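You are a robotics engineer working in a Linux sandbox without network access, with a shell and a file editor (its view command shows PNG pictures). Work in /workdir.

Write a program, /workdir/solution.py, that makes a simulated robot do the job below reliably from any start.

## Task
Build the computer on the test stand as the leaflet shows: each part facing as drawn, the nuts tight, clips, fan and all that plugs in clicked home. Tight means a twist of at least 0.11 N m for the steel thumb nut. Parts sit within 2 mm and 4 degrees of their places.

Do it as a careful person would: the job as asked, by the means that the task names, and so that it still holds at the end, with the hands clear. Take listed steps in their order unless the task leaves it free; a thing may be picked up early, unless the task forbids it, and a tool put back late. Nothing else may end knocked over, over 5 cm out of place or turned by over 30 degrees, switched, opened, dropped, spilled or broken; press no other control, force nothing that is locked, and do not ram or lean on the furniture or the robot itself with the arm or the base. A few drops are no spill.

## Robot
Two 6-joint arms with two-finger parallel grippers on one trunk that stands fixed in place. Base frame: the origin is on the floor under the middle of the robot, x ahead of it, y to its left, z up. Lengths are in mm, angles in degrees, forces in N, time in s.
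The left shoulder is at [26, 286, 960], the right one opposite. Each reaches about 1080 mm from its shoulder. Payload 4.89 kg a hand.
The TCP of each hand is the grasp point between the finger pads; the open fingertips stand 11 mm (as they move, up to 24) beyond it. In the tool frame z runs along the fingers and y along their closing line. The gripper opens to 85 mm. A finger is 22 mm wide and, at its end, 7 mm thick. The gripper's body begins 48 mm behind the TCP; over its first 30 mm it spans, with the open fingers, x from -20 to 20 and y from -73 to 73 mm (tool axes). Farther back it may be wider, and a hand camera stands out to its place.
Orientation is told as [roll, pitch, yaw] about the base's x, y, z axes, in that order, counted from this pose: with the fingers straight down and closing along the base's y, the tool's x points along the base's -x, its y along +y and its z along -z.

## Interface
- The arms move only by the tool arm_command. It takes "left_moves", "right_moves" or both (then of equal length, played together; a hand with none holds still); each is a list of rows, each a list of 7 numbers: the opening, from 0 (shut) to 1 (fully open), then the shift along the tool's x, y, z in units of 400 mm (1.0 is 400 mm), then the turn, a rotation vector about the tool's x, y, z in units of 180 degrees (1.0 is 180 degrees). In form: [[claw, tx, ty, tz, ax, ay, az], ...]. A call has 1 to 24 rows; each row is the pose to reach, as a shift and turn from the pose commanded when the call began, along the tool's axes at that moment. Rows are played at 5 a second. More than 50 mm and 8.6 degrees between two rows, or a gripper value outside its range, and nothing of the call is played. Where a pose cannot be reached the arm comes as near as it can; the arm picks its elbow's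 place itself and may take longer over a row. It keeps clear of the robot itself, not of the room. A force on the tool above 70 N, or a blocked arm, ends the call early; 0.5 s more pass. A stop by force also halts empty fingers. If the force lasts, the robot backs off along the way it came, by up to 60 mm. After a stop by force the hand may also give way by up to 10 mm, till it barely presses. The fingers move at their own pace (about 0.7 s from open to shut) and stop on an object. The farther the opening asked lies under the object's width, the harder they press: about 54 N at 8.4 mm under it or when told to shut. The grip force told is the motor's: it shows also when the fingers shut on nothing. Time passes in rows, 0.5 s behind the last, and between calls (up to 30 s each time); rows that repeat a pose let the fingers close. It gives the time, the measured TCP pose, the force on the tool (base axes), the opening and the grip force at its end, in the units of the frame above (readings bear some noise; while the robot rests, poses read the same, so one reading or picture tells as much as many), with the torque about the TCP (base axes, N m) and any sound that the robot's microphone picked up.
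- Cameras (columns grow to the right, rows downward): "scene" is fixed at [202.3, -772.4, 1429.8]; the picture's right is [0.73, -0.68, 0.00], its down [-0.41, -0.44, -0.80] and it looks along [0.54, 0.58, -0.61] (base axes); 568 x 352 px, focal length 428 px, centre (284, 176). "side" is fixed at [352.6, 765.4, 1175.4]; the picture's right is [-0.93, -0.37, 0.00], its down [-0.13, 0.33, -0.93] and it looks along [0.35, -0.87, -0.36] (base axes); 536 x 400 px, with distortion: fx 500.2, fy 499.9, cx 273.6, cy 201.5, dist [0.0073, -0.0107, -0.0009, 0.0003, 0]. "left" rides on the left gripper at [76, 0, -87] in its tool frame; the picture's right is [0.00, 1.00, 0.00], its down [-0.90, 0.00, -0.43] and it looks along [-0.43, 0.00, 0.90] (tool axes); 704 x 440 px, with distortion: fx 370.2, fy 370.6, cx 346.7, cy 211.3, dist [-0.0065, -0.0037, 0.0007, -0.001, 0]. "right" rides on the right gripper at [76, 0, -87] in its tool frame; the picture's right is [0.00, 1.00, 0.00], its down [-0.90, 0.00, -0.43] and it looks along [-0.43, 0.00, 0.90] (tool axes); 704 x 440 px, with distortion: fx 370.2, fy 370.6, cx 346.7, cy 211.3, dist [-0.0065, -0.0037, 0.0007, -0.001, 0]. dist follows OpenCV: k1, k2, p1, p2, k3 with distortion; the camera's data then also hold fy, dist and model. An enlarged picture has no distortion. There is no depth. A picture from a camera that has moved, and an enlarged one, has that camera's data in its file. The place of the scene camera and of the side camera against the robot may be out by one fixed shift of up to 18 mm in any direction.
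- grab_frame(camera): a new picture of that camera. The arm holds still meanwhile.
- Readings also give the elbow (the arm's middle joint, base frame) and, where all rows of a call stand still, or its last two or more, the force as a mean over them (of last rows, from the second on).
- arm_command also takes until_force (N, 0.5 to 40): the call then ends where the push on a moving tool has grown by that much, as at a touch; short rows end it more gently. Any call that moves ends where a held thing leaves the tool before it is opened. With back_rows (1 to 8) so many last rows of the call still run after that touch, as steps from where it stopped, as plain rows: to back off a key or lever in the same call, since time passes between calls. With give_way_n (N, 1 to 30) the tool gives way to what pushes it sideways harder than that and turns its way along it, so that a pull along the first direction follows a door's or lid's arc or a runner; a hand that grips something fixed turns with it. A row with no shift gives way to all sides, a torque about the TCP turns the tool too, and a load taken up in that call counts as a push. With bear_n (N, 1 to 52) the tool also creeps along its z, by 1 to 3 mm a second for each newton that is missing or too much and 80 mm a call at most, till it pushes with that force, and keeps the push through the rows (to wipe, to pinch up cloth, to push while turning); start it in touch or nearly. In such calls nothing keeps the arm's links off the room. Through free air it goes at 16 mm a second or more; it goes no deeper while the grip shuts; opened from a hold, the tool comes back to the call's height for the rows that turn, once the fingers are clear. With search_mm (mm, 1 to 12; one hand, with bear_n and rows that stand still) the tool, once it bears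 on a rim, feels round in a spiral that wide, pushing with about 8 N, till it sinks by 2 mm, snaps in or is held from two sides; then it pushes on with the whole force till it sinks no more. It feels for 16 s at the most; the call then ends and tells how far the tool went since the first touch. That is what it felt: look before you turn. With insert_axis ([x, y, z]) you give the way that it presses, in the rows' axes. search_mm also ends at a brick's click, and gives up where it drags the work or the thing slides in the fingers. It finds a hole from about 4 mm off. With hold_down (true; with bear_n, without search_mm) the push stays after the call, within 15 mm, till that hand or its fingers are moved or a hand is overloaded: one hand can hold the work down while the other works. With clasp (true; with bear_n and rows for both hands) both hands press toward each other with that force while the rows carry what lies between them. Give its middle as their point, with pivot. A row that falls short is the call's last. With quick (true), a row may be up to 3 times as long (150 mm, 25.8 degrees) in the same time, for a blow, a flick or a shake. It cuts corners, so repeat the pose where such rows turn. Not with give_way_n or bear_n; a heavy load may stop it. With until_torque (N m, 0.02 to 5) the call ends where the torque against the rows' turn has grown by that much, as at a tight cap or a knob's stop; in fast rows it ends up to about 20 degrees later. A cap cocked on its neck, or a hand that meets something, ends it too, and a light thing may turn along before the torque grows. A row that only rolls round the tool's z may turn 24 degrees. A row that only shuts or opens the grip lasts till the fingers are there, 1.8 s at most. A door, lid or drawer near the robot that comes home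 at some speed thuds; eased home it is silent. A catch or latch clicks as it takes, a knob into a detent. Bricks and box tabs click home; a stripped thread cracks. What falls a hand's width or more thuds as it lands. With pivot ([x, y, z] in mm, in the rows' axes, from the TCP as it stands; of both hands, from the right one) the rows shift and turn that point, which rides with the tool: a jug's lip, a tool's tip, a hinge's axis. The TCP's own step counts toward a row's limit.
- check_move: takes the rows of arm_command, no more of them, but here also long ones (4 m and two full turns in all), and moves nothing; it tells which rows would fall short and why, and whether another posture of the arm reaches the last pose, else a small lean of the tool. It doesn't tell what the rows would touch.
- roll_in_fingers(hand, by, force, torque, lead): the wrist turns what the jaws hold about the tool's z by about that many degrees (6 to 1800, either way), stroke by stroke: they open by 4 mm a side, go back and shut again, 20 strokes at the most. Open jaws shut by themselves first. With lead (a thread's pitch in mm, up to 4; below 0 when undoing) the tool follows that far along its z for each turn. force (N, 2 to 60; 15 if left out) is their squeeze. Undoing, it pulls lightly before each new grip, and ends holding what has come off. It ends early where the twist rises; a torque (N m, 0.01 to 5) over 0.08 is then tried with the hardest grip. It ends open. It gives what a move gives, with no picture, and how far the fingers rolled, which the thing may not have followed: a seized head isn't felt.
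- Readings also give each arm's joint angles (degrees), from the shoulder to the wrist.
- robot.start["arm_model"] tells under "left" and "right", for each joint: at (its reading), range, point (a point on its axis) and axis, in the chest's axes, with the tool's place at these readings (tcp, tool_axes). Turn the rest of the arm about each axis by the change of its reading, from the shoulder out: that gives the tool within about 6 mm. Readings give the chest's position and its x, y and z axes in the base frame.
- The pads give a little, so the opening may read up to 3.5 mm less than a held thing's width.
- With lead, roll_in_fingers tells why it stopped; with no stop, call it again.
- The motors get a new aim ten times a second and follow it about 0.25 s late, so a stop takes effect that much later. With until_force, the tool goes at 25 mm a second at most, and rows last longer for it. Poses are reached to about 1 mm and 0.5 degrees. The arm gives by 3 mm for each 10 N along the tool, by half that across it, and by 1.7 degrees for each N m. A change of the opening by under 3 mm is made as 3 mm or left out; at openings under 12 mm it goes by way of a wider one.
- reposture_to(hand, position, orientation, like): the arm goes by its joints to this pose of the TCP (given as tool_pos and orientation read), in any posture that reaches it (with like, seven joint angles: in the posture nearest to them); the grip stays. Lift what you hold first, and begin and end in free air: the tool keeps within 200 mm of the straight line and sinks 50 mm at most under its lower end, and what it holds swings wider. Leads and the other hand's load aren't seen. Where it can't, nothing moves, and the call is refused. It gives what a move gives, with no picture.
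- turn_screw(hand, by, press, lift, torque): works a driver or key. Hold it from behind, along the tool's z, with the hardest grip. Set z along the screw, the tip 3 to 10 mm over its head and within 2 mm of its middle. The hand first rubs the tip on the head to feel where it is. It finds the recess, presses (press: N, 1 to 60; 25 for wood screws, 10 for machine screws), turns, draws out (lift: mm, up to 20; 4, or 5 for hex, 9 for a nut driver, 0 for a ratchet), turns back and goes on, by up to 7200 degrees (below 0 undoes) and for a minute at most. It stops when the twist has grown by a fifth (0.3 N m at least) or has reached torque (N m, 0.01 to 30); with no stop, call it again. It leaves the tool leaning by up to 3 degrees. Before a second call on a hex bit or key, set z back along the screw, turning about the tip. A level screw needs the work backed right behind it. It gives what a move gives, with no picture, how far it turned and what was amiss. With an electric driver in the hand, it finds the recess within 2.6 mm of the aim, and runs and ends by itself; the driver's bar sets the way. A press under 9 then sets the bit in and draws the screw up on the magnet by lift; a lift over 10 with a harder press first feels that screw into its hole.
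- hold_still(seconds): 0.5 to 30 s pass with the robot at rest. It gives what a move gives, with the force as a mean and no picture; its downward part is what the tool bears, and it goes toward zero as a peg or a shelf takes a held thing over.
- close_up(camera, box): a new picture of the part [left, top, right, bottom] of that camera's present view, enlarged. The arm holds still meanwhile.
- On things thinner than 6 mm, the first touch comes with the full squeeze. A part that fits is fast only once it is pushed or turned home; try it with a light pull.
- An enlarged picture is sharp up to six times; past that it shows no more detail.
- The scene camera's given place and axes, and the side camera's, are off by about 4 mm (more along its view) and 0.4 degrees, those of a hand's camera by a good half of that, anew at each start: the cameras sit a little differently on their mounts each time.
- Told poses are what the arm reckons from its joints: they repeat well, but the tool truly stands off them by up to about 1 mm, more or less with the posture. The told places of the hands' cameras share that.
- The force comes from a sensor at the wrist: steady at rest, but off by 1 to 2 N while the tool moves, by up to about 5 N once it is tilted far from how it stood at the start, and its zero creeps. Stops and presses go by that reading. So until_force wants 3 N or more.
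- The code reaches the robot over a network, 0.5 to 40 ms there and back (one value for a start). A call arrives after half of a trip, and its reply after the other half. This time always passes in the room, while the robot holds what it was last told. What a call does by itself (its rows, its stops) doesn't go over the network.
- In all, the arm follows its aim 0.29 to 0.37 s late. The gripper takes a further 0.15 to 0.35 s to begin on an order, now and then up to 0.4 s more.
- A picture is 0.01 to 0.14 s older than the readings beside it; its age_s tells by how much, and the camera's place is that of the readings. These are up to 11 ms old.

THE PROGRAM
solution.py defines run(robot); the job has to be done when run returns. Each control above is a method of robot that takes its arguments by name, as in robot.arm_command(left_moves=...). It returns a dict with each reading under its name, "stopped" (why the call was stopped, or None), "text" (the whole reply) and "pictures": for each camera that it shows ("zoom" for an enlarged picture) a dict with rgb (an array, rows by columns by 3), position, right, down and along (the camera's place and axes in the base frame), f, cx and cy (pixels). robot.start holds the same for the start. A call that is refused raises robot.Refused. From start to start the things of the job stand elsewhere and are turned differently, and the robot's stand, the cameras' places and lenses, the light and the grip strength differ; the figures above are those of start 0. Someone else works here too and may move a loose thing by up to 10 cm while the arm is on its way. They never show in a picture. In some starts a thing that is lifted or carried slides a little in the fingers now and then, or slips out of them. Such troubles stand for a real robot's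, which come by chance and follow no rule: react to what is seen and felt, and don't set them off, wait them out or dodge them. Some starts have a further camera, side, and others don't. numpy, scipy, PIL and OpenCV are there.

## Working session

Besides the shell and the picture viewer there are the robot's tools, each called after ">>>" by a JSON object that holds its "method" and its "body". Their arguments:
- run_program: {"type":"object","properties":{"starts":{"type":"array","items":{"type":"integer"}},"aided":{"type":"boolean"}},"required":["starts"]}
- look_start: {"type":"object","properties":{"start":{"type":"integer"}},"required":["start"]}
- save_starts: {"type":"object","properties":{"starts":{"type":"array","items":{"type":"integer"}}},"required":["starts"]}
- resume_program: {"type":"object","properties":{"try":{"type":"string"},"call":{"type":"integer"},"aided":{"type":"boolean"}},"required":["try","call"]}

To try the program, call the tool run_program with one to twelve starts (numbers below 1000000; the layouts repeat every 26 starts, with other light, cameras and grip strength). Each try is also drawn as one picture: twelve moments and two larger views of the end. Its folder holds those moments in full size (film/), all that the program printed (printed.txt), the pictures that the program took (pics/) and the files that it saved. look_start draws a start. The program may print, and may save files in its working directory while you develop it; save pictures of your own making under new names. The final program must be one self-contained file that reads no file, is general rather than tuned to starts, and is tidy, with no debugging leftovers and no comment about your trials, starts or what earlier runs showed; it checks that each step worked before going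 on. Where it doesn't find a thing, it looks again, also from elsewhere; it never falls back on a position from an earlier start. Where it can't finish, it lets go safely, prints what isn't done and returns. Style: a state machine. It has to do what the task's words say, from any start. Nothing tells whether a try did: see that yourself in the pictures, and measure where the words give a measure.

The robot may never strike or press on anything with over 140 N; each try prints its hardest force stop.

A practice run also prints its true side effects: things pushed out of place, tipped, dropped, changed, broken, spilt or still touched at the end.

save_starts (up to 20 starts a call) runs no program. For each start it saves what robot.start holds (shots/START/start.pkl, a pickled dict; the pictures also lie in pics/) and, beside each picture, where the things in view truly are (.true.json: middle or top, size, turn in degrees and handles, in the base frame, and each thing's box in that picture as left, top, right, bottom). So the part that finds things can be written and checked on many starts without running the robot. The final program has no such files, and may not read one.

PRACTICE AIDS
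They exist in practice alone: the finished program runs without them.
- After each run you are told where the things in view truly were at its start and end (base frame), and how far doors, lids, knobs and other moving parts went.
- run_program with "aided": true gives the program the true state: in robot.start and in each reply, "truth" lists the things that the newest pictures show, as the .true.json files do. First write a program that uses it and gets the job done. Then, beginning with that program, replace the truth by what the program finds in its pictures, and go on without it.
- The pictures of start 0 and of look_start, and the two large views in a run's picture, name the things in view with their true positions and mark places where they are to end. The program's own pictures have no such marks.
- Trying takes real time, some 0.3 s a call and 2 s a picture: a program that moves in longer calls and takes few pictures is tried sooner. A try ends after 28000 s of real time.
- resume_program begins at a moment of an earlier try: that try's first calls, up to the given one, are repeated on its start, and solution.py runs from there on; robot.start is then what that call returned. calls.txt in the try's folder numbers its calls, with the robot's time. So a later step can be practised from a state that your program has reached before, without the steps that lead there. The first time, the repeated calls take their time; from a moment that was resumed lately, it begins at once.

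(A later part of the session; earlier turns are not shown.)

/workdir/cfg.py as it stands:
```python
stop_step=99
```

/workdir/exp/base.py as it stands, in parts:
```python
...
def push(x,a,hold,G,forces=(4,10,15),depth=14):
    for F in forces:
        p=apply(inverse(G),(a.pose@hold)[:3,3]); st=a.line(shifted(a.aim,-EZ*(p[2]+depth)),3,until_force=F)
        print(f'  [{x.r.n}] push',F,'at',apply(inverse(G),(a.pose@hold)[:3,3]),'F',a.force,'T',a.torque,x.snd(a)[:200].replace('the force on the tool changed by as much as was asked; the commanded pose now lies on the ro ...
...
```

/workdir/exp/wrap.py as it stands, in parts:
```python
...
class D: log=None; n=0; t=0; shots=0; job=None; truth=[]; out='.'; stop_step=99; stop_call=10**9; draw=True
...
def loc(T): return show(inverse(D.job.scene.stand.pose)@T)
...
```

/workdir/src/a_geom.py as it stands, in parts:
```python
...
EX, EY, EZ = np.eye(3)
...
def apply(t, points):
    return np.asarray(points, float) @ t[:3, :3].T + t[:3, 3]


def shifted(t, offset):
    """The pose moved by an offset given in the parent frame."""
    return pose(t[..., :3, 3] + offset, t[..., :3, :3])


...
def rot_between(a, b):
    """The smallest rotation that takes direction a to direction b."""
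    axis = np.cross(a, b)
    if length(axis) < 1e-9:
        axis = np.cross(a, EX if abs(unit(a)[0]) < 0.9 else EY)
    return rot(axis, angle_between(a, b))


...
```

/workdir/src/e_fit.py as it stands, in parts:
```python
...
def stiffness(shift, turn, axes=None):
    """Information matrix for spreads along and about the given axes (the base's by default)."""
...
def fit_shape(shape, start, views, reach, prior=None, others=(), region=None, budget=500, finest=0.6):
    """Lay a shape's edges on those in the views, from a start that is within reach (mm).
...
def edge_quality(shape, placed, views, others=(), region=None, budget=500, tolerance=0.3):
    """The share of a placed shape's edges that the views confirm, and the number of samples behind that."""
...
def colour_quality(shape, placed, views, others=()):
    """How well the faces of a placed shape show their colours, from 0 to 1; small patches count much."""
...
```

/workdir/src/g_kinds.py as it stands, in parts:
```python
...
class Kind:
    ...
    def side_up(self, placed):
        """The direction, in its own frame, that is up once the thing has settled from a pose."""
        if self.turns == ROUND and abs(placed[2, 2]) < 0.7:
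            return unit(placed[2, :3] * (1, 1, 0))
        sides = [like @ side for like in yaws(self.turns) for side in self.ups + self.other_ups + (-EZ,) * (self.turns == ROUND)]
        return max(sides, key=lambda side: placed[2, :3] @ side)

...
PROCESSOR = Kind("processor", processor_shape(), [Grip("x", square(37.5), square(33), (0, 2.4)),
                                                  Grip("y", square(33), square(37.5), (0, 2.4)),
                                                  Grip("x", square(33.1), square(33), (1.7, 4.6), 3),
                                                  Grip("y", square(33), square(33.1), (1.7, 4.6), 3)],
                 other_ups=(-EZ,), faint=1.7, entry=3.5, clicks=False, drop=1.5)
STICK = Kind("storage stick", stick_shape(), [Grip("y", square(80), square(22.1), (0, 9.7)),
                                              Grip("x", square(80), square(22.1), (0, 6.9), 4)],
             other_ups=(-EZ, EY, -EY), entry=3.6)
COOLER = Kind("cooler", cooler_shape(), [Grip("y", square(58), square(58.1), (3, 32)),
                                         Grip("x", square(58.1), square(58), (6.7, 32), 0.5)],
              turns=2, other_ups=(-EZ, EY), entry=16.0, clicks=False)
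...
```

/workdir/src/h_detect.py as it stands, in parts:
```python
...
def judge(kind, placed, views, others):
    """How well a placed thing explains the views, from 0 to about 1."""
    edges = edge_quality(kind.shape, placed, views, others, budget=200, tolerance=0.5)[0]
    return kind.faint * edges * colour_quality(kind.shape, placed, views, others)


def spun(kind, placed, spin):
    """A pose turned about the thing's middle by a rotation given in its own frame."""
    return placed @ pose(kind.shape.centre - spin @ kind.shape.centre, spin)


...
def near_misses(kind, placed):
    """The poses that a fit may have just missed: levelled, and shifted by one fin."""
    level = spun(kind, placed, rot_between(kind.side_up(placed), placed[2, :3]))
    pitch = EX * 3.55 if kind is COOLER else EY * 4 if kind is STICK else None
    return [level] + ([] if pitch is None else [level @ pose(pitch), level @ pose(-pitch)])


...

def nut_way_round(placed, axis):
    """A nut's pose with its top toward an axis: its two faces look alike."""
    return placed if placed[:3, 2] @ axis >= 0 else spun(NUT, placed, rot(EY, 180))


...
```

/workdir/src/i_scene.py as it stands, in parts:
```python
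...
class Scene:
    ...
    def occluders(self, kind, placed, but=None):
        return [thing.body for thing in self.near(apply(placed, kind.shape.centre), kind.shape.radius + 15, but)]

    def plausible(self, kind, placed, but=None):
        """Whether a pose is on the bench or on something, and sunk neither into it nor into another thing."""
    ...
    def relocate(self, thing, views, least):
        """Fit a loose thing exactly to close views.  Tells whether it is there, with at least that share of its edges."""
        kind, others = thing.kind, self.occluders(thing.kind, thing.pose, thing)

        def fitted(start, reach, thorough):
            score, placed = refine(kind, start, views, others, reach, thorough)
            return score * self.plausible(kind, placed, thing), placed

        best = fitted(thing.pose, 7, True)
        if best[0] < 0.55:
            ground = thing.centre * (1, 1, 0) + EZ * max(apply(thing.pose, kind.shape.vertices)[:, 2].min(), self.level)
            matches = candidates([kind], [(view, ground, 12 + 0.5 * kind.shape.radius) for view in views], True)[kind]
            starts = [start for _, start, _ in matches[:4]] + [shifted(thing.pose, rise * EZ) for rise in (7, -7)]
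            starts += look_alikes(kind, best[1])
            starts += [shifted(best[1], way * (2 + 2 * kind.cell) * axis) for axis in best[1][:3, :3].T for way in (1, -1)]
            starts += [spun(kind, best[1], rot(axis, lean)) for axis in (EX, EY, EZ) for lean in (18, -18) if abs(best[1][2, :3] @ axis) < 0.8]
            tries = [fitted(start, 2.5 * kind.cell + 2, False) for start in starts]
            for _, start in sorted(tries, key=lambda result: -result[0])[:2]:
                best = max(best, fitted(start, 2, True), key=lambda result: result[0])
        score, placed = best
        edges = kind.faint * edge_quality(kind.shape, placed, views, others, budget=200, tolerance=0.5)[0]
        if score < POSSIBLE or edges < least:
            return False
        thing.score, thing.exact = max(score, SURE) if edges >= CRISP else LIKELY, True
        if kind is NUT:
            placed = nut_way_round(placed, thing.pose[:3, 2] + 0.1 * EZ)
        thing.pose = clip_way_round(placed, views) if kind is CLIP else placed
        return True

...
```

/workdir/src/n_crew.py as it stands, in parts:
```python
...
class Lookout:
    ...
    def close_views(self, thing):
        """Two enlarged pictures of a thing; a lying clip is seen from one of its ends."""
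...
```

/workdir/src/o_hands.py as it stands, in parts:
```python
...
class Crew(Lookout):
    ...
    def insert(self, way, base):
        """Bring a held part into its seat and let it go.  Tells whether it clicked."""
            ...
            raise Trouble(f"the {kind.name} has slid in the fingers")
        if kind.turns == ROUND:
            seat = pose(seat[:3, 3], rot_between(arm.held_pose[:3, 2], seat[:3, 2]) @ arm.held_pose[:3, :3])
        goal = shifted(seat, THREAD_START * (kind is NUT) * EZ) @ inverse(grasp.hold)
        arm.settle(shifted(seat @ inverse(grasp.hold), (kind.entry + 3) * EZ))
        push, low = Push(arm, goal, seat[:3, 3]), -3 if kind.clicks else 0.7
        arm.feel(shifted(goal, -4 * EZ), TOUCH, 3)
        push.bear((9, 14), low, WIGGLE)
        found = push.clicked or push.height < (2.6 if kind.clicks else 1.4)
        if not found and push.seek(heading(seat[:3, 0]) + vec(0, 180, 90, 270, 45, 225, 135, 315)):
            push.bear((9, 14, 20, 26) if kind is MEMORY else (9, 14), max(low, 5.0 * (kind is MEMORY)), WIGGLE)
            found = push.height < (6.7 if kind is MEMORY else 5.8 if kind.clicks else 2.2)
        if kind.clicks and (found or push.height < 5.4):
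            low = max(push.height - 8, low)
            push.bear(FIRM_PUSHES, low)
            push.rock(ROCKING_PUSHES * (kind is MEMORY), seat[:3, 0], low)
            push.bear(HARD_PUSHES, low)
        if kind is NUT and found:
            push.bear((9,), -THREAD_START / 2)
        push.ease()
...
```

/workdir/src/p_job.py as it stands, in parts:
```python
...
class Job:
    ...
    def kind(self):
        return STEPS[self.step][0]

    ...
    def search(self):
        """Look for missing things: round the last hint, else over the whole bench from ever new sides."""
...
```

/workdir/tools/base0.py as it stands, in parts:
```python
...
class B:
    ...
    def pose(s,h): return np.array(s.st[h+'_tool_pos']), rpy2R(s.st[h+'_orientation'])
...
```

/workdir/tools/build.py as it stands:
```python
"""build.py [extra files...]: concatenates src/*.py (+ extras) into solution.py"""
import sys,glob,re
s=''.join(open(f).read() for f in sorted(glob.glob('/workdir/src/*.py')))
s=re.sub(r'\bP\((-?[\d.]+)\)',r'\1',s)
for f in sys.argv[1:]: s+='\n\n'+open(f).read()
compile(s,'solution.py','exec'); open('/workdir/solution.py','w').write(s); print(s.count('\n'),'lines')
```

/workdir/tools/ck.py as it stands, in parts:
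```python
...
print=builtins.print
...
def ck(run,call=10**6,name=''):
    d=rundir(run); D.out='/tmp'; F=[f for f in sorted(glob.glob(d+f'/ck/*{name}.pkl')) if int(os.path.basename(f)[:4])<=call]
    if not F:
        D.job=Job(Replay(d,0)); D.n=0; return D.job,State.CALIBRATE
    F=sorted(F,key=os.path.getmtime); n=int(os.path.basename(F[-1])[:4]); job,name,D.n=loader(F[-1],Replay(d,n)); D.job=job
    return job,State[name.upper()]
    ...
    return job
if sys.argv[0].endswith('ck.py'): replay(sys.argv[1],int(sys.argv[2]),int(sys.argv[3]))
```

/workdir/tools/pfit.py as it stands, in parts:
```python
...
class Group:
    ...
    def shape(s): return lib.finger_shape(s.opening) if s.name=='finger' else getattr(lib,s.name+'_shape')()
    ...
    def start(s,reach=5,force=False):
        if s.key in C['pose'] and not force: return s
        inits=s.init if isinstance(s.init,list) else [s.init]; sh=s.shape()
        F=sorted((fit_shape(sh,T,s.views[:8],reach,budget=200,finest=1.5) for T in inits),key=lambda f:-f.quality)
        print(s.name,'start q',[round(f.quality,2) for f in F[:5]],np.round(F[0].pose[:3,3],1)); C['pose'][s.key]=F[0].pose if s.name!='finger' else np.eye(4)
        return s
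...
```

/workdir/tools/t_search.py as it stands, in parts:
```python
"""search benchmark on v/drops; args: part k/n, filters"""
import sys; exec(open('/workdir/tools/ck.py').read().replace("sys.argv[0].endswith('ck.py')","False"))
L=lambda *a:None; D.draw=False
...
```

```bash
cd /workdir && export OMP_NUM_THREADS=1 && cat > /tmp/t1.py <<'E'
exec(open('/workdir/tools/ck.py').read().replace("if sys.argv[0]","if 0 and sys.argv[0]"))
for call in (849,916):
    job,st=ck('049_start56',call,'locate'); job.crew.planner.pressed=False
    th=job.thing; kind=th.kind
    print('start',loc(th.pose))
    views=job.crew.close_views(th); others=job.scene.occluders(kind,th.pose,th)
    job.scene.relocate(th,views,0.4)
    P=th.pose
    print('edges',edge_quality(kind.shape,P,views,others,budget=200,tolerance=0.5)[0],'colour',colour_quality(kind.shape,P,views,others))
    level=spun(kind,P,rot_between(kind.side_up(P),P[2,:3]))
    low=apply(level,kind.shape.vertices)[:,2].min()
    for dz in (0,job.scene.level-low):
      for dx in (0,1,-1,2,-2):
        s=shifted(level,dz*EZ)@pose((EY*2 if kind is STICK else EX*1.8)*dx)
        for pr in ((7.5,7.5,12),(12,12,10)),((7.5,7.5,0.7),(0.7,0.7,10)):
            Q=fit_shape(kind.shape,s,views,2.5,(s,stiffness(*pr)),others,budget=250,finest=0.6).pose
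            print(round(dz,1),dx,pr[0][2],f'{judge(kind,Q,views,others):.2f}',loc(Q))
E
python /tmp/t1.py 2>&1 | tail -50; cat src/e_fit.py
```

```text
start [ 217.5 -160.4    1.7][12.6 -0.6 12.2]
[853]   relocate storage stick True 0.52 [ 216.9 -164.1   -1.1][ 9.1  1.7 12.1] moved [-3.4  0.5 -2.7] err 
edges 0.577249186241203 colour 0.9050362599999996
0 0 12 0.48 [ 216.8 -163.3   -1.8][11.9  2.  12.3]
0 0 0.7 0.49 [ 217.2 -165.    -0.5][ 0.6  0.4 12. ]
0 1 12 0.46 [ 216.3 -164.5   -2.8][-12.    4.9  13.5]
0 1 0.7 0.42 [ 216.7 -163.2   -0.6][-0.3  0.4 12.3]
0 -1 12 0.46 [ 217.9 -166.9    0.8][ 0.8 -1.9 11.9]
0 -1 0.7 0.45 [ 217.6 -166.8   -0.4][ 0.1 -0.1 12.5]
0 2 12 0.43 [ 215.4 -159.8   -3.5][ 5.5  5.6 13.3]
0 2 0.7 0.40 [ 216.4 -161.2   -0.5][ 0.5  0.3 12. ]
0 -2 12 0.36 [ 218.  -169.3   -0.5][ 0.3  0.6 12.1]
0 -2 0.7 0.38 [ 218.  -169.    -0.6][ 0.5  0.3 11.9]
1.1 0 12 0.52 [ 217.  -164.4   -0.8][ 5.   1.  12.2]
1.1 0 0.7 0.51 [ 217.2 -165.1   -0.3][ 0.5  0.2 12. ]
1.1 1 12 0.41 [ 216.9 -163.9    1.4][-5.3 -0.5 11.6]
1.1 1 0.7 0.45 [ 216.8 -163.1   -0.1][-0.  -0.  12.9]
1.1 -1 12 0.47 [ 217.3 -165.5   -0.3][ 2.1  0.3 10.6]
1.1 -1 0.7 0.45 [ 217.4 -165.8   -0.1][ 0.3  0.2 10.6]
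1.1 2 12 0.40 [ 216.2 -160.6   -0.8][ 3.9  1.2 12.2]
1.1 2 0.7 0.41 [ 216.4 -161.2   -0.3][ 0.5  0.2 12. ]
1.1 -2 12 0.38 [ 218.1 -169.4    0.5][-5.1 -0.4 11.6]
1.1 -2 0.7 0.38 [ 218.  -169.1   -0.3][ 0.5  0.2 11.9]
start [ -32.3 -209.9   -1.6][  0.5   1.4 127.8]
[920]   relocate cooler True 0.49 [ -30.8 -212.6    6.8][  1.1   6.1 128.1] moved [-1.4 -0.7  8.3] err 
edges 0.6200034257355883 colour 0.788182797221633
0 0 12 0.23 [ -33.9 -208.2    7.7][  1.   -7.7 128.5]
0 0 0.7 0.25 [ -31.8 -210.6    6.5][  0.   -0.2 131.7]
0 1 12 0.49 [ -30.6 -212.1    6.2][  1.2   5.9 128.1]
0 1 0.7 0.39 [ -31.8 -209.7    5.1][  0.1   1.8 127.4]
0 -1 12 0.51 [ -28.2 -215.1    6.4][  2.    6.6 128.4]
0 -1 0.7 0.43 [ -30.  -212.4    5.1][  0.2   1.5 127.4]
0 2 12 0.39 [ -34.7 -207.5    3.9][  2.    2.6 128.4]
0 2 0.7 0.35 [ -34.4 -206.8    5.3][  0.3   1.1 127.6]
0 -2 12 0.25 [ -33.9 -211.8    5.7][  3.3  -7.2 130.4]
0 -2 0.7 0.25 [ -29.9 -213.3    6.5][ -0.1  -0.1 132. ]
-6.7 0 12 0.47 [ -30.9 -212.5    3. ][  1.    1.7 127.8]
-6.7 0 0.7 0.44 [ -31.7 -211.2    0.4][  0.1  -0.4 127.8]
-6.7 1 12 0.42 [ -32.4 -210.5   -0.6][  0.5   0.2 127.6]
-6.7 1 0.7 0.42 [ -32.3 -210.4   -0.5][  0.    0.2 127.4]
-6.7 -1 12 0.42 [ -31.3 -210.6   -1.4][ -0.2  -0.5 127.7]
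-6.7 -1 0.7 0.47 [ -31.6 -211.3   -0.2][ -0.   -0.1 127.7]
-6.7 2 12 0.47 [ -31.1 -211.9    5.6][  0.2   5.5 127.7]
-6.7 2 0.7 0.37 [ -33.7 -208.6    1.5][  0.4   0.3 127.3]
-6.7 -2 12 0.45 [ -27.5 -217.2    5.4][ -1.    4.8 126.9]
-6.7 -2 0.7 0.35 [ -29.7 -214.1    0.9][  0.3  -0.5 127.7]


# ----------------------------------------------------------------------------
# Pictures, and fitting shapes to their edges.
# ----------------------------------------------------------------------------

DARK, BRIGHT = math.log(55), math.log(220)


def colour_features(rgb):
    """Log brightness, and two colour ratios that shading leaves alone."""
    logs = np.log(np.maximum(np.asarray(rgb, np.float32), 0) + np.float32(12))
    red, green, blue = logs[..., 0], logs[..., 1], logs[..., 2]
    return np.stack([(red + green + blue) / 3, red - green, (red + green) / 2 - blue], -1)


class View:
    """One undistorted picture with its camera; camera is the pose of right, down and along."""

    def __init__(self, rgb, focal, centre, camera, gain):
        self.rgb, self.focal, self.centre, self.camera, self.gain = rgb, focal, np.asarray(centre, float), camera, gain
        self.height, self.width = rgb.shape[:2]
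        self.blockers = []
        self.tool = None
        self._known = np.zeros((self.height // 3, self.width // 3, 3), np.uint8)

    @property
    def position(self):
        return self.camera[:3, 3]

    def project(self, points):
        local = (np.asarray(points, float) - self.position) @ self.camera[:3, :3]
        depth = local[..., 2]
        return self.centre + self.focal * local[..., :2] / np.maximum(depth, 1.0)[..., None], depth

    def rays(self, pixels):
        flat = (np.asarray(pixels, float) - self.centre) / self.focal
        return np.concatenate([flat, np.ones(flat.shape[:-1] + (1,))], -1) @ self.camera[:3, :3].T

    def on_level(self, pixels, level):
        rays = self.rays(pixels)
        return self.position + rays * ((level - self.position[2]) / np.minimum(rays[..., 2:], -1e-3))

    def holds(self, pixels, border=0):
        return ((pixels[..., 0] >= border) & (pixels[..., 0] <= self.width - 1 - border)
                & (pixels[..., 1] >= border) & (pixels[..., 1] <= self.height - 1 - border))

    def _finger_mask(self):
        """Every fourth pixel that the own fingers hide."""
        mask = np.zeros((self.height // 4 + 1, self.width // 4 + 1), np.uint8)
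        for shape, placed in self.blockers:
            for solid in shape.solids:
                corners = np.clip(self.project(apply(placed, solid.vertices))[0] / 4, -5000, 5000)
                cv2.fillConvexPoly(mask, cv2.convexHull(corners.astype(np.int32)), 1)
        return cv2.dilate(mask, np.ones((3, 3))) > 0

    def behind_fingers(self, pixels):
        cells = (np.clip(pixels, 0, (self.width - 1, self.height - 1)) / 4).astype(int)
        return self._finger_mask[cells[..., 1], cells[..., 0]]

    def discount(self, bodies):
        """Note the colours that known bodies show, at every third pixel: there they tell little of other things."""
        pixels = 1.0 + 3 * np.indices(self._known.shape[:2])[::-1].reshape(2, -1).T
        self._known = np.uint8(trace(bodies, self, pixels)[2].reshape(self._known.shape))

    def novelty(self, pixels, colour):
        """How much it counts if pixels show a colour."""
        cells = (np.clip(pixels, 0, (self.width - 3, self.height - 3)) / 3).astype(int)
        known = self._known[cells[..., 1], cells[..., 0]]
        return np.where(known.any(-1) & (length(known - np.float32(colour)) < 50), 0.35, 1.0)

    def scale_at(self, point):
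        """Pixels to the millimetre at a point."""
        return self.focal / max(float((point - self.position) @ self.camera[:3, 2]), 20.0)

    def features(self, stride):
        balanced = self.rgb * self.gain
        glare = cv2.inRange(self.rgb, (235, 235, 235), (255, 255, 255)) > 0
        balanced[glare] = 255 * np.min(self.gain)
        return colour_features(cv2.GaussianBlur(balanced, (0, 0), 0.8 * stride))

    def grain(self, stride):
        """The size of feature steps that noise makes."""
        rows = self.features(stride)[::8]
        return float(np.percentile(np.linalg.norm(rows[:, 2 * stride:] - rows[:, :-2 * stride], axis=2), 50))

    def sample(self, pixels, stride=1):
        grid = pixels.astype(np.float32).reshape(len(pixels), -1, 2)
        values = cv2.remap(self.features(stride), grid, None, cv2.INTER_LINEAR, borderMode=cv2.BORDER_REPLICATE)
        return values.reshape(pixels.shape[:-1] + (3,))


def expected_features(colour, normal):
    """Features of a surface colour under light from above, and how much its shade, gloss and tint may vary."""
    lit = np.clip(normal[..., 2:], 0, 1)
    shade = 1.7 - 0.7 * lit
    glossy, deep = (np.all(colour == special, -1, keepdims=True) for special in (STEEL, HOLE))
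    return np.concatenate([colour_features(colour * (0.62 + 0.38 * lit)), shade, 0.3 * glossy, shade + 0.7 * glossy + 5 * deep], -1)


def colour_match(seen, expected):
    """From 1 for a colour as expected down to 0.  A face in the shade may take on the glow of wood."""
    brightness, warm, yellow, shade, gloss, slack = (expected[..., k] for k in range(6))
    tint = np.hypot(warm, yellow)
    scale = np.clip((seen[..., 1] * warm + seen[..., 2] * yellow) / np.maximum(tint ** 2, 1e-3), 0.6, 1.3)
    warmer, yellower = seen[..., 1] - scale * warm, seen[..., 2] - scale * yellow
    glow = np.clip(0.6 * warmer + 0.8 * yellower, 0, 0.5 * (shade - 1))
    off_colour = ((warmer - 0.6 * glow) ** 2 + (yellower - 0.8 * glow) ** 2) / (0.1 * (slack + tint)) ** 2
    gap = np.abs(np.clip(seen[..., 0], DARK, BRIGHT) - np.clip(brightness, DARK, BRIGHT))
    off_brightness = (np.maximum((gap - gloss) / shade - 0.15, 0) / 0.33) ** 2
    return np.exp(-0.5 * np.minimum(off_colour + off_brightness, 30))


class EdgeSamples:
    """Points on the edges that a placed shape shows in a view, with the evidence found across each."""

    def __init__(self, shape, placed, view, reach, others=(), budget=500, region=None):
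        self.view = view
        pixels_per_mm = view.scale_at(apply(placed, shape.centre) if region is None else region[0])
        self.stride = int(min(4, max(1, math.ceil(reach * pixels_per_mm / 16))))
        self._place(shape, placed, budget, region)
        if len(self.points):
            self._keep_visible([(shape, placed)] + list(others) + view.blockers)
        self.count = len(self.points)
        if self.count:
            self._measure(int(min(24, max(4, reach * pixels_per_mm / self.stride))))

    def _place(self, shape, placed, budget, region):
        view = self.view
        eye = apply(inverse(placed), view.position)
        facing = np.einsum("efk,ek->ef", shape.edge_normals, eye - shape.edge_ends.mean(1)) > 0
        edges = np.flatnonzero(np.where(shape.edge_smooth, facing[:, 0] != facing[:, 1], facing.any(1)))
        ends = apply(placed, shape.edge_ends[edges])
        pixels, _ = view.project(ends)
        lengths = np.minimum(np.linalg.norm(pixels[:, 1] - pixels[:, 0], axis=1), 4000)
        bounds = np.r_[0, np.cumsum(lengths)]
        marks = np.arange(1.0, bounds[-1], 3.0)
        which = np.searchsorted(bounds, marks) - 1
        share = (marks - bounds[which]) / lengths[which]
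        tangents = (ends[:, 1] - ends[:, 0])[which]
        points = ends[which, 0] + share[:, None] * tangents
        pixels, depth = view.project(points)
        keep = view.holds(pixels, 4) & (depth > 20)
        if region is not None:
            keep &= np.linalg.norm(points - region[0], axis=1) < region[1]
        keep = np.flatnonzero(keep)
        keep = keep[::max(1, len(keep) // (2 * budget))]
        self.edge, self.share = edges[which[keep]], share[keep]
        self.points, self.pixels, self.depth = points[keep], pixels[keep], depth[keep]
        along = view.project(self.points + tangents[keep] * 1e-3)[0] - self.pixels
        along /= np.maximum(np.linalg.norm(along, axis=1, keepdims=True), 1e-12)
        self.across = np.column_stack([-along[:, 1], along[:, 0]])

    def _keep_visible(self, bodies):
        count = len(self.points)
        gap = 1.5 * self.stride
        sides = np.vstack([self.pixels - gap * self.across, self.pixels + gap * self.across])
        depth, owner, colour, normal = trace(bodies, self.view, sides)
        expected = expected_features(colour, normal).reshape(2, count, -1)
        depth, owner, normal = depth.reshape(2, count), owner.reshape(2, count), normal.reshape(2, count, 3)
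        slack = 0.4 + 5 * gap * self.depth / self.view.focal + 2.5 * bodies[0][0].edge_smooth[self.edge]
        behind = np.minimum(depth - self.depth, 1e3)
        keep = (behind.min(0) > -slack) & ((np.abs(behind) < slack) & (owner == 0)).any(0)
        known = owner >= 0
        change = np.linalg.norm((expected[0] - expected[1])[:, :3], axis=1)
        crease = np.sum(normal[0] * normal[1], axis=1) < 0.9
        keep &= ~known.all(0) | (change > 0.08) | crease | (behind.max(0) > 2 * slack + 1)
        self.clear = np.where(known.all(0), np.clip(change / 0.35, 0.25, 1.0), 1.0)[keep]
        self.expected, self.known = expected[:, keep], known[:, keep]
        for name in ("edge", "share", "points", "pixels", "depth", "across"):
            setattr(self, name, getattr(self, name)[keep])

    def _measure(self, steps):
        """Score each place along each sample's cross line as that sample's edge."""
        stride, rim = self.stride, 3
        line = np.arange(-steps - rim, steps + rim + 1) * float(stride)
        along = np.column_stack([self.across[:, 1], -self.across[:, 0]])[:, None] * stride
        pixels = self.pixels[:, None] + line[None, :, None] * self.across[:, None]
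        profile = sum(self.view.sample(pixels + k * along, stride) for k in (-1.5, 0, 1.5)) / 3
        slope = np.linalg.norm(profile[:, 2:] - profile[:, :-2], axis=2)[:, rim - 2:len(line) - rim]
        before, here, after = slope[:, :-2], slope[:, 1:-1], slope[:, 2:]
        peak = (here >= before) & (here > after)
        self.offsets = line[rim:-rim] + stride * peak * 0.5 * (before - after) / np.minimum(before - 2 * here + after, -1e-6)
        floor = 0.02 + 2 * self.view.grain(stride)
        strength = here ** 2 / (here ** 2 + (1.5 * floor) ** 2) * (here > floor)
        sides = (profile[:, :-2 * rim], profile[:, 2 * rim:])
        match = [colour_match(side, self.expected[k][:, None]) for k, side in enumerate(sides)]
        for k in (0, 1):
            other = colour_match(sides[k], self.expected[1 - k][:, None])
            match[k] = np.where(self.known[k][:, None], match[k], 1 - 0.4 * other)
        self.scores = peak * strength * (0.05 + 0.95 * match[0] * match[1]) * self.view.holds(pixels[:, rim:-rim], 2)

    def pixel_gradient(self):
        """Change of each sample's place along its cross line for a shift of its point."""
        camera = self.view.camera[:3, :3]
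        flat = (self.pixels - self.view.centre) / self.view.focal
        local = np.column_stack([self.across, -np.sum(self.across * flat, axis=1)])
        return (local * (self.view.focal / self.depth)[:, None]) @ camera.T

    def jacobian(self, pivot):
        """The same for a shift of the shape and a turn, in degrees, about a pivot."""
        gradient = self.pixel_gradient()
        return np.hstack([gradient, np.radians(np.cross(self.points - pivot, gradient))])

    def pull(self, predicted, spread):
        """Where each sample's edge most likely lies, and how sure that is."""
        near = self.scores * np.exp(-0.5 * ((self.offsets - predicted[:, None]) / spread) ** 2)
        total = near.sum(1)
        return (near * self.offsets).sum(1) / np.maximum(total, 1e-9), self.clear * total / (total + 0.25)

    def agreement(self, tolerance):
        """For each sample, the score of an edge within the tolerance, in pixels, of its place."""
        return (self.scores * (np.abs(self.offsets) <= tolerance)).max(1)


def moved(placed, change, pivot):
    """The pose after a change of a shift and a turn about a pivot."""
    turn = rot_from_vector(change[3:])
    return pose(pivot + change[:3] + turn @ (placed[:3, 3] - pivot), turn @ placed[:3, :3])


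def change_between(start, end, pivot):
    """The change that moved() needs to take start to end."""
    step = end @ inverse(start)
    return np.r_[apply(step, pivot) - pivot, rot_vector(step)]


def stiffness(shift, turn, axes=None):
    """Information matrix for spreads along and about the given axes (the base's by default)."""
    axes = np.eye(3) if axes is None else axes[:3, :3]
    matrix = np.zeros((6, 6))
    for block, spread in ((slice(0, 3), shift), (slice(3, 6), turn)):
        matrix[block, block] = axes @ np.diag(np.broadcast_to(np.asarray(spread, float), 3) ** -2.0) @ axes.T
    return matrix


def anneal(terms, information, bias, first_spread):
    """Solve for the change that lays samples on edges; terms are (samples, jacobian), spreads in mm."""
    change = np.zeros(len(bias))
    matrix = information
    for spread in np.geomspace(first_spread, first_spread / 3.5, 6):
        matrix, target = information.copy(), bias.copy()
        for samples, jacobian in terms:
            pixels = max(spread * samples.view.focal / float(np.median(samples.depth)), 0.9 * samples.stride)
            found, sureness = samples.pull(jacobian @ change, pixels)
            weight = sureness / pixels ** 2 * min(1.0, 60.0 / samples.count)
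            matrix += jacobian.T @ (jacobian * weight[:, None])
            target += jacobian.T @ (weight * found)
        change = np.linalg.solve(matrix, target)
    return change, matrix


class Fit:
    """The result of fitting: the pose, the share of edges confirmed, and the spread left in mm and degrees."""

    def __init__(self, placed, quality, count, spread):
        self.pose, self.quality, self.count, self.spread = placed, quality, count, spread


def fit_shape(shape, start, views, reach, prior=None, others=(), region=None, budget=500, finest=0.6):
    """Lay a shape's edges on those in the views, from a start that is within reach (mm).

    prior is (pose, information); region is (point, radius) and limits the edges used.
    """
    anchor, information = prior if prior is not None else (start, stiffness(3 * reach, 12))
    placed, matrix = start, information
    reaches = [reach]
    while reaches[-1] > finest:
        reaches.append(max(reaches[-1] * 0.5, finest))
    for reach in reaches:
        pivot = apply(placed, shape.centre) if region is None else region[0]
        found = [EdgeSamples(shape, placed, view, reach, others, budget, region) for view in views]
        terms = [(samples, samples.jacobian(pivot)) for samples in found if samples.count > 3]
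        bias = information @ change_between(placed, anchor, pivot)
        change, matrix = anneal(terms, information, bias, 0.6 * reach)
        placed = moved(placed, change, pivot)
    quality, count = edge_quality(shape, placed, views, others, region, budget, finest / 2)
    return Fit(placed, quality, count, np.sqrt(np.diag(np.linalg.inv(matrix))))


def edge_quality(shape, placed, views, others=(), region=None, budget=500, tolerance=0.3):
    """The share of a placed shape's edges that the views confirm, and the number of samples behind that."""
    total = weight = 0.0
    for view in views:
        samples = EdgeSamples(shape, placed, view, tolerance, others, budget, region)
        if samples.count:
            pixels = max(1.2, tolerance * view.focal / float(np.median(samples.depth)))
            total += float(samples.clear @ np.minimum(samples.agreement(pixels) / 0.5, 1))
            weight += float(samples.clear.sum())
    return total / max(weight, 1.0), int(weight)


def colour_quality(shape, placed, views, others=()):
    """How well the faces of a placed shape show their colours, from 0 to 1; small patches count much."""
    colours, matches = [np.zeros((0, 3))], [np.zeros(0)]
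    for view in views:
        corners = np.clip(view.project(apply(placed, shape.corners))[0], 0, (view.width - 1, view.height - 1))
        xs, ys = np.linspace(corners.min(0), corners.max(0), 36).T
        pixels = np.stack(np.meshgrid(xs, ys), -1).reshape(-1, 2)
        _, owner, colour, normal = trace([(shape, placed)] + list(others) + view.blockers, view, pixels)
        seen = owner == 0
        if seen.any() and np.ptp(corners, axis=0).min() > 2:
            colours.append(colour[seen])
            expected = expected_features(colour[seen], normal[seen])
            matches.append(colour_match(view.sample(pixels[seen], 1), expected) * view.novelty(pixels[seen], colour[seen]))
    _, patch, sizes = np.unique(np.concatenate(colours), axis=0, return_inverse=True, return_counts=True)
    if not len(sizes):
        return 0.0
    means = np.bincount(patch.ravel(), np.concatenate(matches)) / sizes
    return float(np.exp(np.average(np.log(0.1 + 0.9 * means), weights=np.sqrt(sizes))))
```

```bash
cd /workdir && for k in "storage stick" "cooler" "fan"; do echo $k; grep -h "relocate $k True" runs/04[0-19]*/log.txt | python -c "
import sys,re
o=[]
for l in sys.stdin:
    m=re.search(r'True ([\d.]+) \[([^\]]*)\]\[([^\]]*)\]',l); p=list(map(float,m[2].split())); e=list(map(float,m[3].split()))
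    o.append((float(m[1]),p[2],e[0],e[1]))
print(' '.join(f'{s:.2f}/z{z:.1f}/{a:.0f},{b:.0f}' for s,z,a,b in sorted(o)))"; done; grep -n "def stick_shape" -A12 src/d_models.py; grep -n "def cooler_shape" -A14 src/d_models.py; grep -n "def resting" -A8 src/c_solid.py
```

```text
storage stick
0.51/z-0.5/-1,1 0.52/z-1.1/9,2 0.53/z-0.7/-4,0 0.56/z0.7/4,-1 0.57/z-1.8/5,2 0.57/z9.9/-180,0 0.59/z-1.8/-0,2 0.59/z-0.5/6,0 0.63/z-0.7/-0,-0 0.63/z-0.5/-4,0 0.64/z-0.9/-7,0 0.64/z0.2/2,0 0.64/z0.3/-2,0 0.64/z0.5/2,0 0.66/z-0.9/-0,1 0.66/z-0.8/2,1 0.66/z0.1/5,-0 0.67/z-0.0/1,0 0.68/z-2.9/1,1 0.68/z12.9/-2,0 0.69/z-2.1/1,4 0.70/z-1.7/1,-0 0.70/z-1.6/0,5 0.70/z0.9/-0,-1 0.71/z-1.0/1,0 0.72/z-2.8/1,1 0.72/z-0.0/1,0 0.73/z1.1/1,1 0.74/z-0.5/0,-0 0.74/z-0.0/0,-0 0.76/z0.1/0,-0 0.76/z1.5/2,-0 0.78/z-0.3/-0,-0 0.78/z1.3/2,-1 0.79/z-0.5/0,-0 0.79/z0.5/0,0 0.80/z-0.9/2,0 0.81/z-0.4/-1,-0 0.83/z0.4/0,-0 0.84/z1.2/0,-1 0.87/z-0.7/-0,-0 0.87/z-0.4/-1,-0 0.87/z-0.0/-1,0
cooler
0.49/z6.8/1,6 0.54/z-0.9/-0,-0 0.57/z0.5/0,-0 0.62/z-0.8/-0,-0 0.63/z-1.1/-0,-0 0.63/z-0.7/-0,-0 0.64/z0.9/0,0 0.65/z-1.8/-2,-1 0.65/z0.4/-0,0 0.65/z0.8/0,0 0.66/z-0.5/-0,-0 0.67/z-0.7/-0,-0 0.69/z-1.0/-1,0 0.70/z-0.5/-0,-0 0.70/z-0.2/0,-0 0.70/z0.9/0,0 0.71/z-1.2/-0,-0 0.71/z-1.1/-0,-0 0.71/z-1.0/-0,-0 0.72/z-0.5/-0,-0 0.74/z-1.3/0,-0 0.74/z-0.3/-0,-0 0.74/z0.1/0,-0 0.77/z-0.4/-0,-0 0.78/z-0.1/-0,0 0.78/z0.1/0,0 0.79/z-0.9/0,-0 0.79/z-0.3/0,-0 0.80/z-0.4/-0,-0 0.82/z-0.5/-0,-0 0.82/z0.2/-0,-0
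fan
0.51/z-0.8/0,-0 0.51/z-0.7/2,-1 0.53/z-0.6/0,-0 0.54/z-0.6/-1,-0 0.56/z-0.8/-0,-1 0.56/z-0.8/-0,-1 0.58/z-0.6/0,0 0.58/z-0.0/0,0 0.60/z0.3/0,0 0.61/z-0.6/-0,-0 0.61/z-0.4/-0,-0 0.61/z1.2/-0,0 0.62/z-0.5/-0,-0 0.62/z-0.1/-0,-0 0.63/z-0.6/-0,-0 0.63/z-0.6/0,-1 0.64/z-0.9/0,-1 0.64/z-0.8/0,-0 0.64/z-0.4/0,-0 0.64/z-0.1/-0,-0 0.65/z-0.1/-0,-0 0.65/z0.4/-0,0 0.65/z0.6/0,0 0.65/z0.8/0,0 0.67/z-0.9/-1,-0 0.67/z-0.6/3,-1 0.67/z0.5/0,-0 0.68/z0.6/-0,0 0.69/z0.7/0,-0 0.71/z0.7/0,0
114:def stick_shape():
115-    return Shape([box((-40, -32), square(22.1), (0, 9.7), ORANGE), box((-32, 40), square(22.1), (0, 6.9), BLACK)]
116-                 + [box((-32, 40), about(4 * k - 10, 2.15), (6.9, 9.7), BLACK) for k in range(6)])
117-
118-
119-def cooler_shape():
120-    solids = [box(square(29.8), square(29.8), (0, 3), COPPER), box(square(58.1), square(58.1), (3, 6.7), ALUMINIUM)]
121-    solids += [box(about(3.55 * k, 1.3), square(58.1), (6.7, 32.1), ALUMINIUM) for k in range(-8, 9)]
122-    for sign in (-1, 1):
123-        solids += [box((sign * 29, sign * 54.1), square(16.15), (3, 6.1), ALUMINIUM),
124-                   slab((sign * 46, 0), (5.95, 5.95), (2.97, 6.13), (90, 90, 90))]
125-    return Shape(solids + socket((0, 0), (50.9, 50.9), (58, 58), (32.1, 36.1), (1.5, 1.5), BLACK, (10.5, 10.5)))
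126-
119:def cooler_shape():
120-    solids = [box(square(29.8), square(29.8), (0, 3), COPPER), box(square(58.1), square(58.1), (3, 6.7), ALUMINIUM)]
121-    solids += [box(about(3.55 * k, 1.3), square(58.1), (6.7, 32.1), ALUMINIUM) for k in range(-8, 9)]
122-    for sign in (-1, 1):
123-        solids += [box((sign * 29, sign * 54.1), square(16.15), (3, 6.1), ALUMINIUM),
124-                   slab((sign * 46, 0), (5.95, 5.95), (2.97, 6.13), (90, 90, 90))]
125-    return Shape(solids + socket((0, 0), (50.9, 50.9), (58, 58), (32.1, 36.1), (1.5, 1.5), BLACK, (10.5, 10.5)))
126-
127-
128-def clip_shape():
129-    return Shape([cylinder("z", (0, 33), (0, 0), 13, CLIP_BLUE), cylinder("z", (33, 34), (0, 0), 13, CLIP_BLUE, 11),
130-                  cylinder("z", decal(0), (0, 0), 5.8, (14, 38, 76), sides=16)])
131-
132-
133-def fan_shape():
104:    def resting(self, up):
105-        """The pose in which it stands over the origin with a direction of its own up."""
106-        rotation = rot_between(up, EZ)
107-        return pose(-(rotation @ self.centre) * (1, 1, 0) - EZ * (self.vertices @ rotation[2]).min(), rotation)
108-
109-
110-def trace(bodies, view, pixels):
111-    """Cast the rays of pixels into bodies, a list of (shape, pose).
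112-
```

```bash
cd /workdir && export OMP_NUM_THREADS=1 && cp -r src old/src_ctx18a && cat > /tmp/e.py <<'E'
import sys; sys.path.insert(0,'tools'); from ed import *
sub('i_scene.py','''        score, placed = best
        edges =''','''        score, placed = best
        if kind in (STICK, COOLER) and placed[2, 2] > 0.96 and abs(placed[2, 3] - self.level) < 9:
            flat_score, flat = fit_flat(kind, placed, self.level, views, others)
            placed = flat if 1.2 * flat_score > score and self.plausible(kind, flat, thing) else placed
        edges =''')
sub('h_detect.py','''def nut_way_round(''','''def fit_flat(kind, placed, level, views, others):
    """The best fit, as (score, pose), of a thing that stands upright on a level; fins alone allow several fits."""
    starts = [shifted(start, (level - start[2, 3]) * EZ) for start in near_misses(kind, placed)]
    fits = [fit_shape(kind.shape, start, views, 2.5, (start, stiffness((8, 8, 0.8), (0.5, 0.5, 10))), others, budget=250) for start in starts]
    return max(((judge(kind, fit.pose, views, others), fit.pose) for fit in fits), key=lambda result: result[0])


def nut_way_round(''')
sub('o_hands.py','''        found = push.clicked or push.height < (2.6 if kind.clicks else 1.4)
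''','''        slack = 1.2 * (kind.clicks or kind is PROCESSOR)
        found = push.clicked or push.height < 1.4 + slack
''')
sub('o_hands.py','''5.8 if kind.clicks else 2.2)''','''5.8 if kind.clicks else 2.2 + slack)''')
E
python /tmp/e.py && cat > /tmp/t1.py <<'E'
exec(open('/workdir/tools/ck.py').read().replace("if sys.argv[0]","if 0 and sys.argv[0]"))
D.draw=False
for d in sorted(glob.glob('/workdir/runs/049*')+glob.glob('/workdir/runs/041*')):
  for l in open(d+'/log.txt'):
    m=re.match(r'\[(\d+)\] LOCATE (storage stick|cooler) step',l)
    if m:
      try:
        job,st=ck(os.path.basename(d),int(m[1]),'locate'); job.crew.planner.pressed=False
        th=job.thing; views=job.crew.close_views(th); job.scene.relocate(th,views,0.4)
      except BaseException as e: print('skip',type(e))
E
python /tmp/t1.py 2>&1 | grep -v skip | cut -c1-110
```

```text
[582] replay ends at arm_command
[607] replay ends at arm_command
[666] replay ends at arm_command
[691] replay ends at arm_command
[661] replay ends at arm_command
[688] replay ends at arm_command
[555] replay ends at arm_command
[580] replay ends at arm_command
[583] replay ends at arm_command
[612] replay ends at arm_command
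[94] replay ends at arm_command
[601] replay ends at arm_command
[622] replay ends at arm_command
[649] replay ends at arm_command
[692] replay ends at arm_command
[720] replay ends at arm_command
[572] replay ends at arm_command
[601] replay ends at arm_command
[814] replay ends at arm_command
[833] replay ends at arm_command
[860] replay ends at arm_command
[650] replay ends at arm_command
[708] replay ends at arm_command
[515]   relocate storage stick True 0.56 [ 186.9 -164.     0.4][ 0.4  0.6 -1.7] moved [-4.3  0.3 -4.1] err 
[543]   relocate cooler True 0.70 [ -19.6 -202.     0.9][  0.1   0.2 179.9] moved [-1.1  1.6 -3.1] err 
[853]   relocate storage stick True 0.52 [ 217.2 -165.1   -0.2][ 0.3  0.2 12.1] moved [-3.7  0.4 -1.9] err 
[864]   relocate storage stick True 0.69 [ 214.  -141.8   -0.2][0.  0.3 4.5] moved [23.1  3.1  0.9] err 
[868]   relocate storage stick False 0.69 [ 213.6 -140.9   -2.1][0.6 3.5 5.9] moved [0. 0. 0.] err 
[876]   relocate storage stick True 0.51 [ 213.9 -141.6   -0. ][0.1 0.2 5. ] moved [ -0.2  -1.  -12.3] err 
[891]   relocate storage stick True 0.87 [ 182.  -200.4   -0.7][-0.  -0.1 89.5] moved [ 0.6 -0.1 -1.7] err 
[920]   relocate cooler True 0.49 [ -31.5 -211.1    1.4][  0.3  -0.2 127.5] moved [-1.6 -1.1  3. ] err 
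[581]   relocate storage stick True 0.78 [ 237.8 -185.5   -0.2][ -0.   -0.  119.6] moved [ 1.  -2.5 -1. ] err 
[607]   relocate cooler True 0.71 [  13.9 -173.2   -0.8][-0.1 -0.1 99.6] moved [-0.2  0.1 -2.3] err 
[706]   relocate storage stick True 0.63 [ 181.6 -180.3   -0.6][  -0.1   -0.1 -168.5] moved [-3.  -2.7  1.3] e
[723]   relocate storage stick False 0.68 [ 176.9 -179.4    0.8][  16.6    2.3 -177.3] moved [0. 0. 0.] err 
[731]   relocate storage stick True 0.64 [ 177.5 -181.    -0.4][  -0.7    0.1 -177.2] moved [ -1.7  -0.1 -12.1
[760]   relocate cooler True 0.69 [  13.9 -217.7   -0.9][  -0.2    0.2 -124.2] moved [-0.4  0.1 -0.4] err 
[537]   relocate storage stick True 0.71 [462.3  92.3  -0.9][  0.1   0.1 -27.9] moved [-0.3  0.4  0.8] err 
[554]   relocate storage stick True 0.68 [-232.9 -166.    12.9][-2.1  0.  89.9] moved [-0.1  0.4  0.2] err 
[582]   relocate cooler True 0.65 [ -34.1 -176.7    0.7][   0.1    0.1 -140.9] moved [-2.   0.1  0.9] err 
[545]   relocate storage stick True 0.66 [ 273.8 -201.3   -0.8][ -0.    0.4 -22.7] moved [-2.2  0.8 -1.4] err 
[574]   relocate cooler True 0.63 [ -22.2 -179.7   -1.1][  -0.2   -0.3 -168.9] moved [-0.1 -0.4 -3.3] err 
[578]   relocate storage stick True 0.64 [ 255.1 -214.1    0.2][ 0.3  0.2 -6.9] moved [-1.9  0.4 -1.7] err 
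[602]   relocate cooler True 0.74 [ -29.3 -195.4    0.1][ -0.   -0.  143.7] moved [-0.8 -0.1 -1.5] err 
[625]   relocate storage stick True 0.66 [ 237.1 -203.1   -0.6][   0.5    0.3 -162.1] moved [-2.2 -0.3 -1. ] e
[644]   relocate storage stick True 0.67 [ 237.2 -203.3   -0.1][   0.2    0.2 -162.1] moved [-0.2 -0.1  0.7] e
[669]   relocate cooler True 0.80 [ -31.3 -184.6   -0.4][ -0.1  -0.1 169.3] moved [-0.6 -0.9 -4.8] err 
[734]   relocate storage stick True 0.68 [ 197.4 -196.8    0.7][ -0.2  -0.4 -19.6] moved [ 2.  -1.5  1.6] err 
[754]   relocate storage stick True 0.72 [ 197.2 -196.9    0.8][ -0.2  -0.4 -19.7] moved [-0.7 -1.5  3.7] err 
[785]   relocate cooler True 0.71 [ -16.2 -151.9   -1.2][  -0.1   -0.3 -176.8] moved [ 0.3  0.7 -4.3] err 
```

```bash
cd /workdir && export OMP_NUM_THREADS=1 && python tools/build.py exp/wrap.py && grep -n "beside the nut" runs/04*/log.txt | cut -c1-100; grep -B14 -A12 "beside the nut" runs/049_start65/log.txt | cut -c1-150 | grep -v settle | head -90
```

```text
3472 lines
runs/049_start65/log.txt:287:[544] >> tighten: the fingers met something beside the nut
runs/049_start65/log.txt:299:[557] >> tighten: the fingers met something beside the nut
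runs/049_start65/log.txt:311:[571] >> tighten: the fingers met something beside the nut
[526]   held 2 0.72 change in tool [-0.5  0.   1. ] [ 0.4 -0.2  0.2]
[529]   feel {'until_force': 4.0} True [-0.2  0.4  7.2] F [-0.7  1.   1.3]
[530]      at [-0.1  0.5  3.2] [-0.2 -0.3 -0.1] F [-3.3  0.4 11. ] 
[531]      at [-0.1  0.4  3.2] [-0.1 -0.3 -0.1] F [-0.6  1.1 13.9] 
[533]      seek [-0.1 -2.  -0.2] [ 0.1 -0.  -0.1] F [-0.4  1.2  1. ] STOPPED
[533]   seek True
[534]      at [-0.1 -2.  -0.2] [ 0.1 -0.  -0.1] F [-3.1  0.4  9.1] 
[537] TIGHTEN thumb nut step 3 t=1335 cpu=56 
[537]   strokes left 9.9 90 tilt 21
[537]   strokes right 5.4 270 tilt 0
[540]   register [-2.1 -1.6  0.2] [ 0.  -0.1 -0.1]
[542]   feel {'until_force': 6} True [ 0.6  0.4 11.1] F [-1.3  1.1  0.8]
[544] >> tighten: the fingers met something beside the nut
[544] RECOVER thumb nut step 3 t=1350 cpu=57 
[546] CHECK thumb nut step 3 t=1355 cpu=57 
[551]   register [-1.1 -0.6  0.4] [-0.   0.3 -0.2]
[551]   register [-2.1 -0.6  0.2] [-0.3  0.1 -0.2]
[551]   seat error [1.  4.1 0.3]
[551] TIGHTEN thumb nut step 3 t=1365 cpu=57 
[551]   strokes left 9.9 90 tilt 21
[551]   strokes right 5.4 270 tilt 0
[553]   register [-2.1 -1.8  0.3] [ 0.  -0.1 -0.1]
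[555]   feel {'until_force': 6} True [-0.   0.8 11. ] F [-1.6  0.2  1.2]
[557] >> tighten: the fingers met something beside the nut
[557] RECOVER thumb nut step 3 t=1377 cpu=58 
[559] CHECK thumb nut step 3 t=1381 cpu=58 
[564]   register [-1.1 -0.2  0.6] [ 0.   0.3 -0.2]
[564]   register [-2.  -0.5  0.2] [-0.3  0.  -0.2]
[564]   seat error [1.  4.1 0.5]
[564] TIGHTEN thumb nut step 3 t=1392 cpu=58 
[564]   strokes left 9.9 90 tilt 21
[564]   strokes right 5.4 270 tilt 0
[566]   register [-2.  -1.9  0.2] [ 0.1 -0.1 -0.1]
[569]   feel {'until_force': 6} True [-0.1  0.2 10.3] F [-1.7  0.2  0.3]
[571] >> tighten: the fingers met something beside the nut
[571] RECOVER thumb nut step 3 t=1405 cpu=58 
[573] CHECK thumb nut step 3 t=1409 cpu=58 
[578]   register [-1.1 -0.5  0.4] [-0.   0.3 -0.2]
[578]   register [-1.9 -0.7  0.3] [-0.3  0.1 -0.1]
[578]   seat error [1.  4.1 0.4]
[578] TIGHTEN thumb nut step 3 t=1420 cpu=59 
[578]   strokes left 9.9 90 tilt 21
[578]   strokes right 5.4 270 tilt 0
[580]   register [-2.1 -1.8  0.2] [ 0.  -0.1 -0.1]
[582]   feel {'until_force': 6} False [ 0.6 -0.3  0.6] F [-1.4 -0.3  1. ]
[602]   stroke 10 {'until_torque': 0.12} True short 89 op 14.8
```

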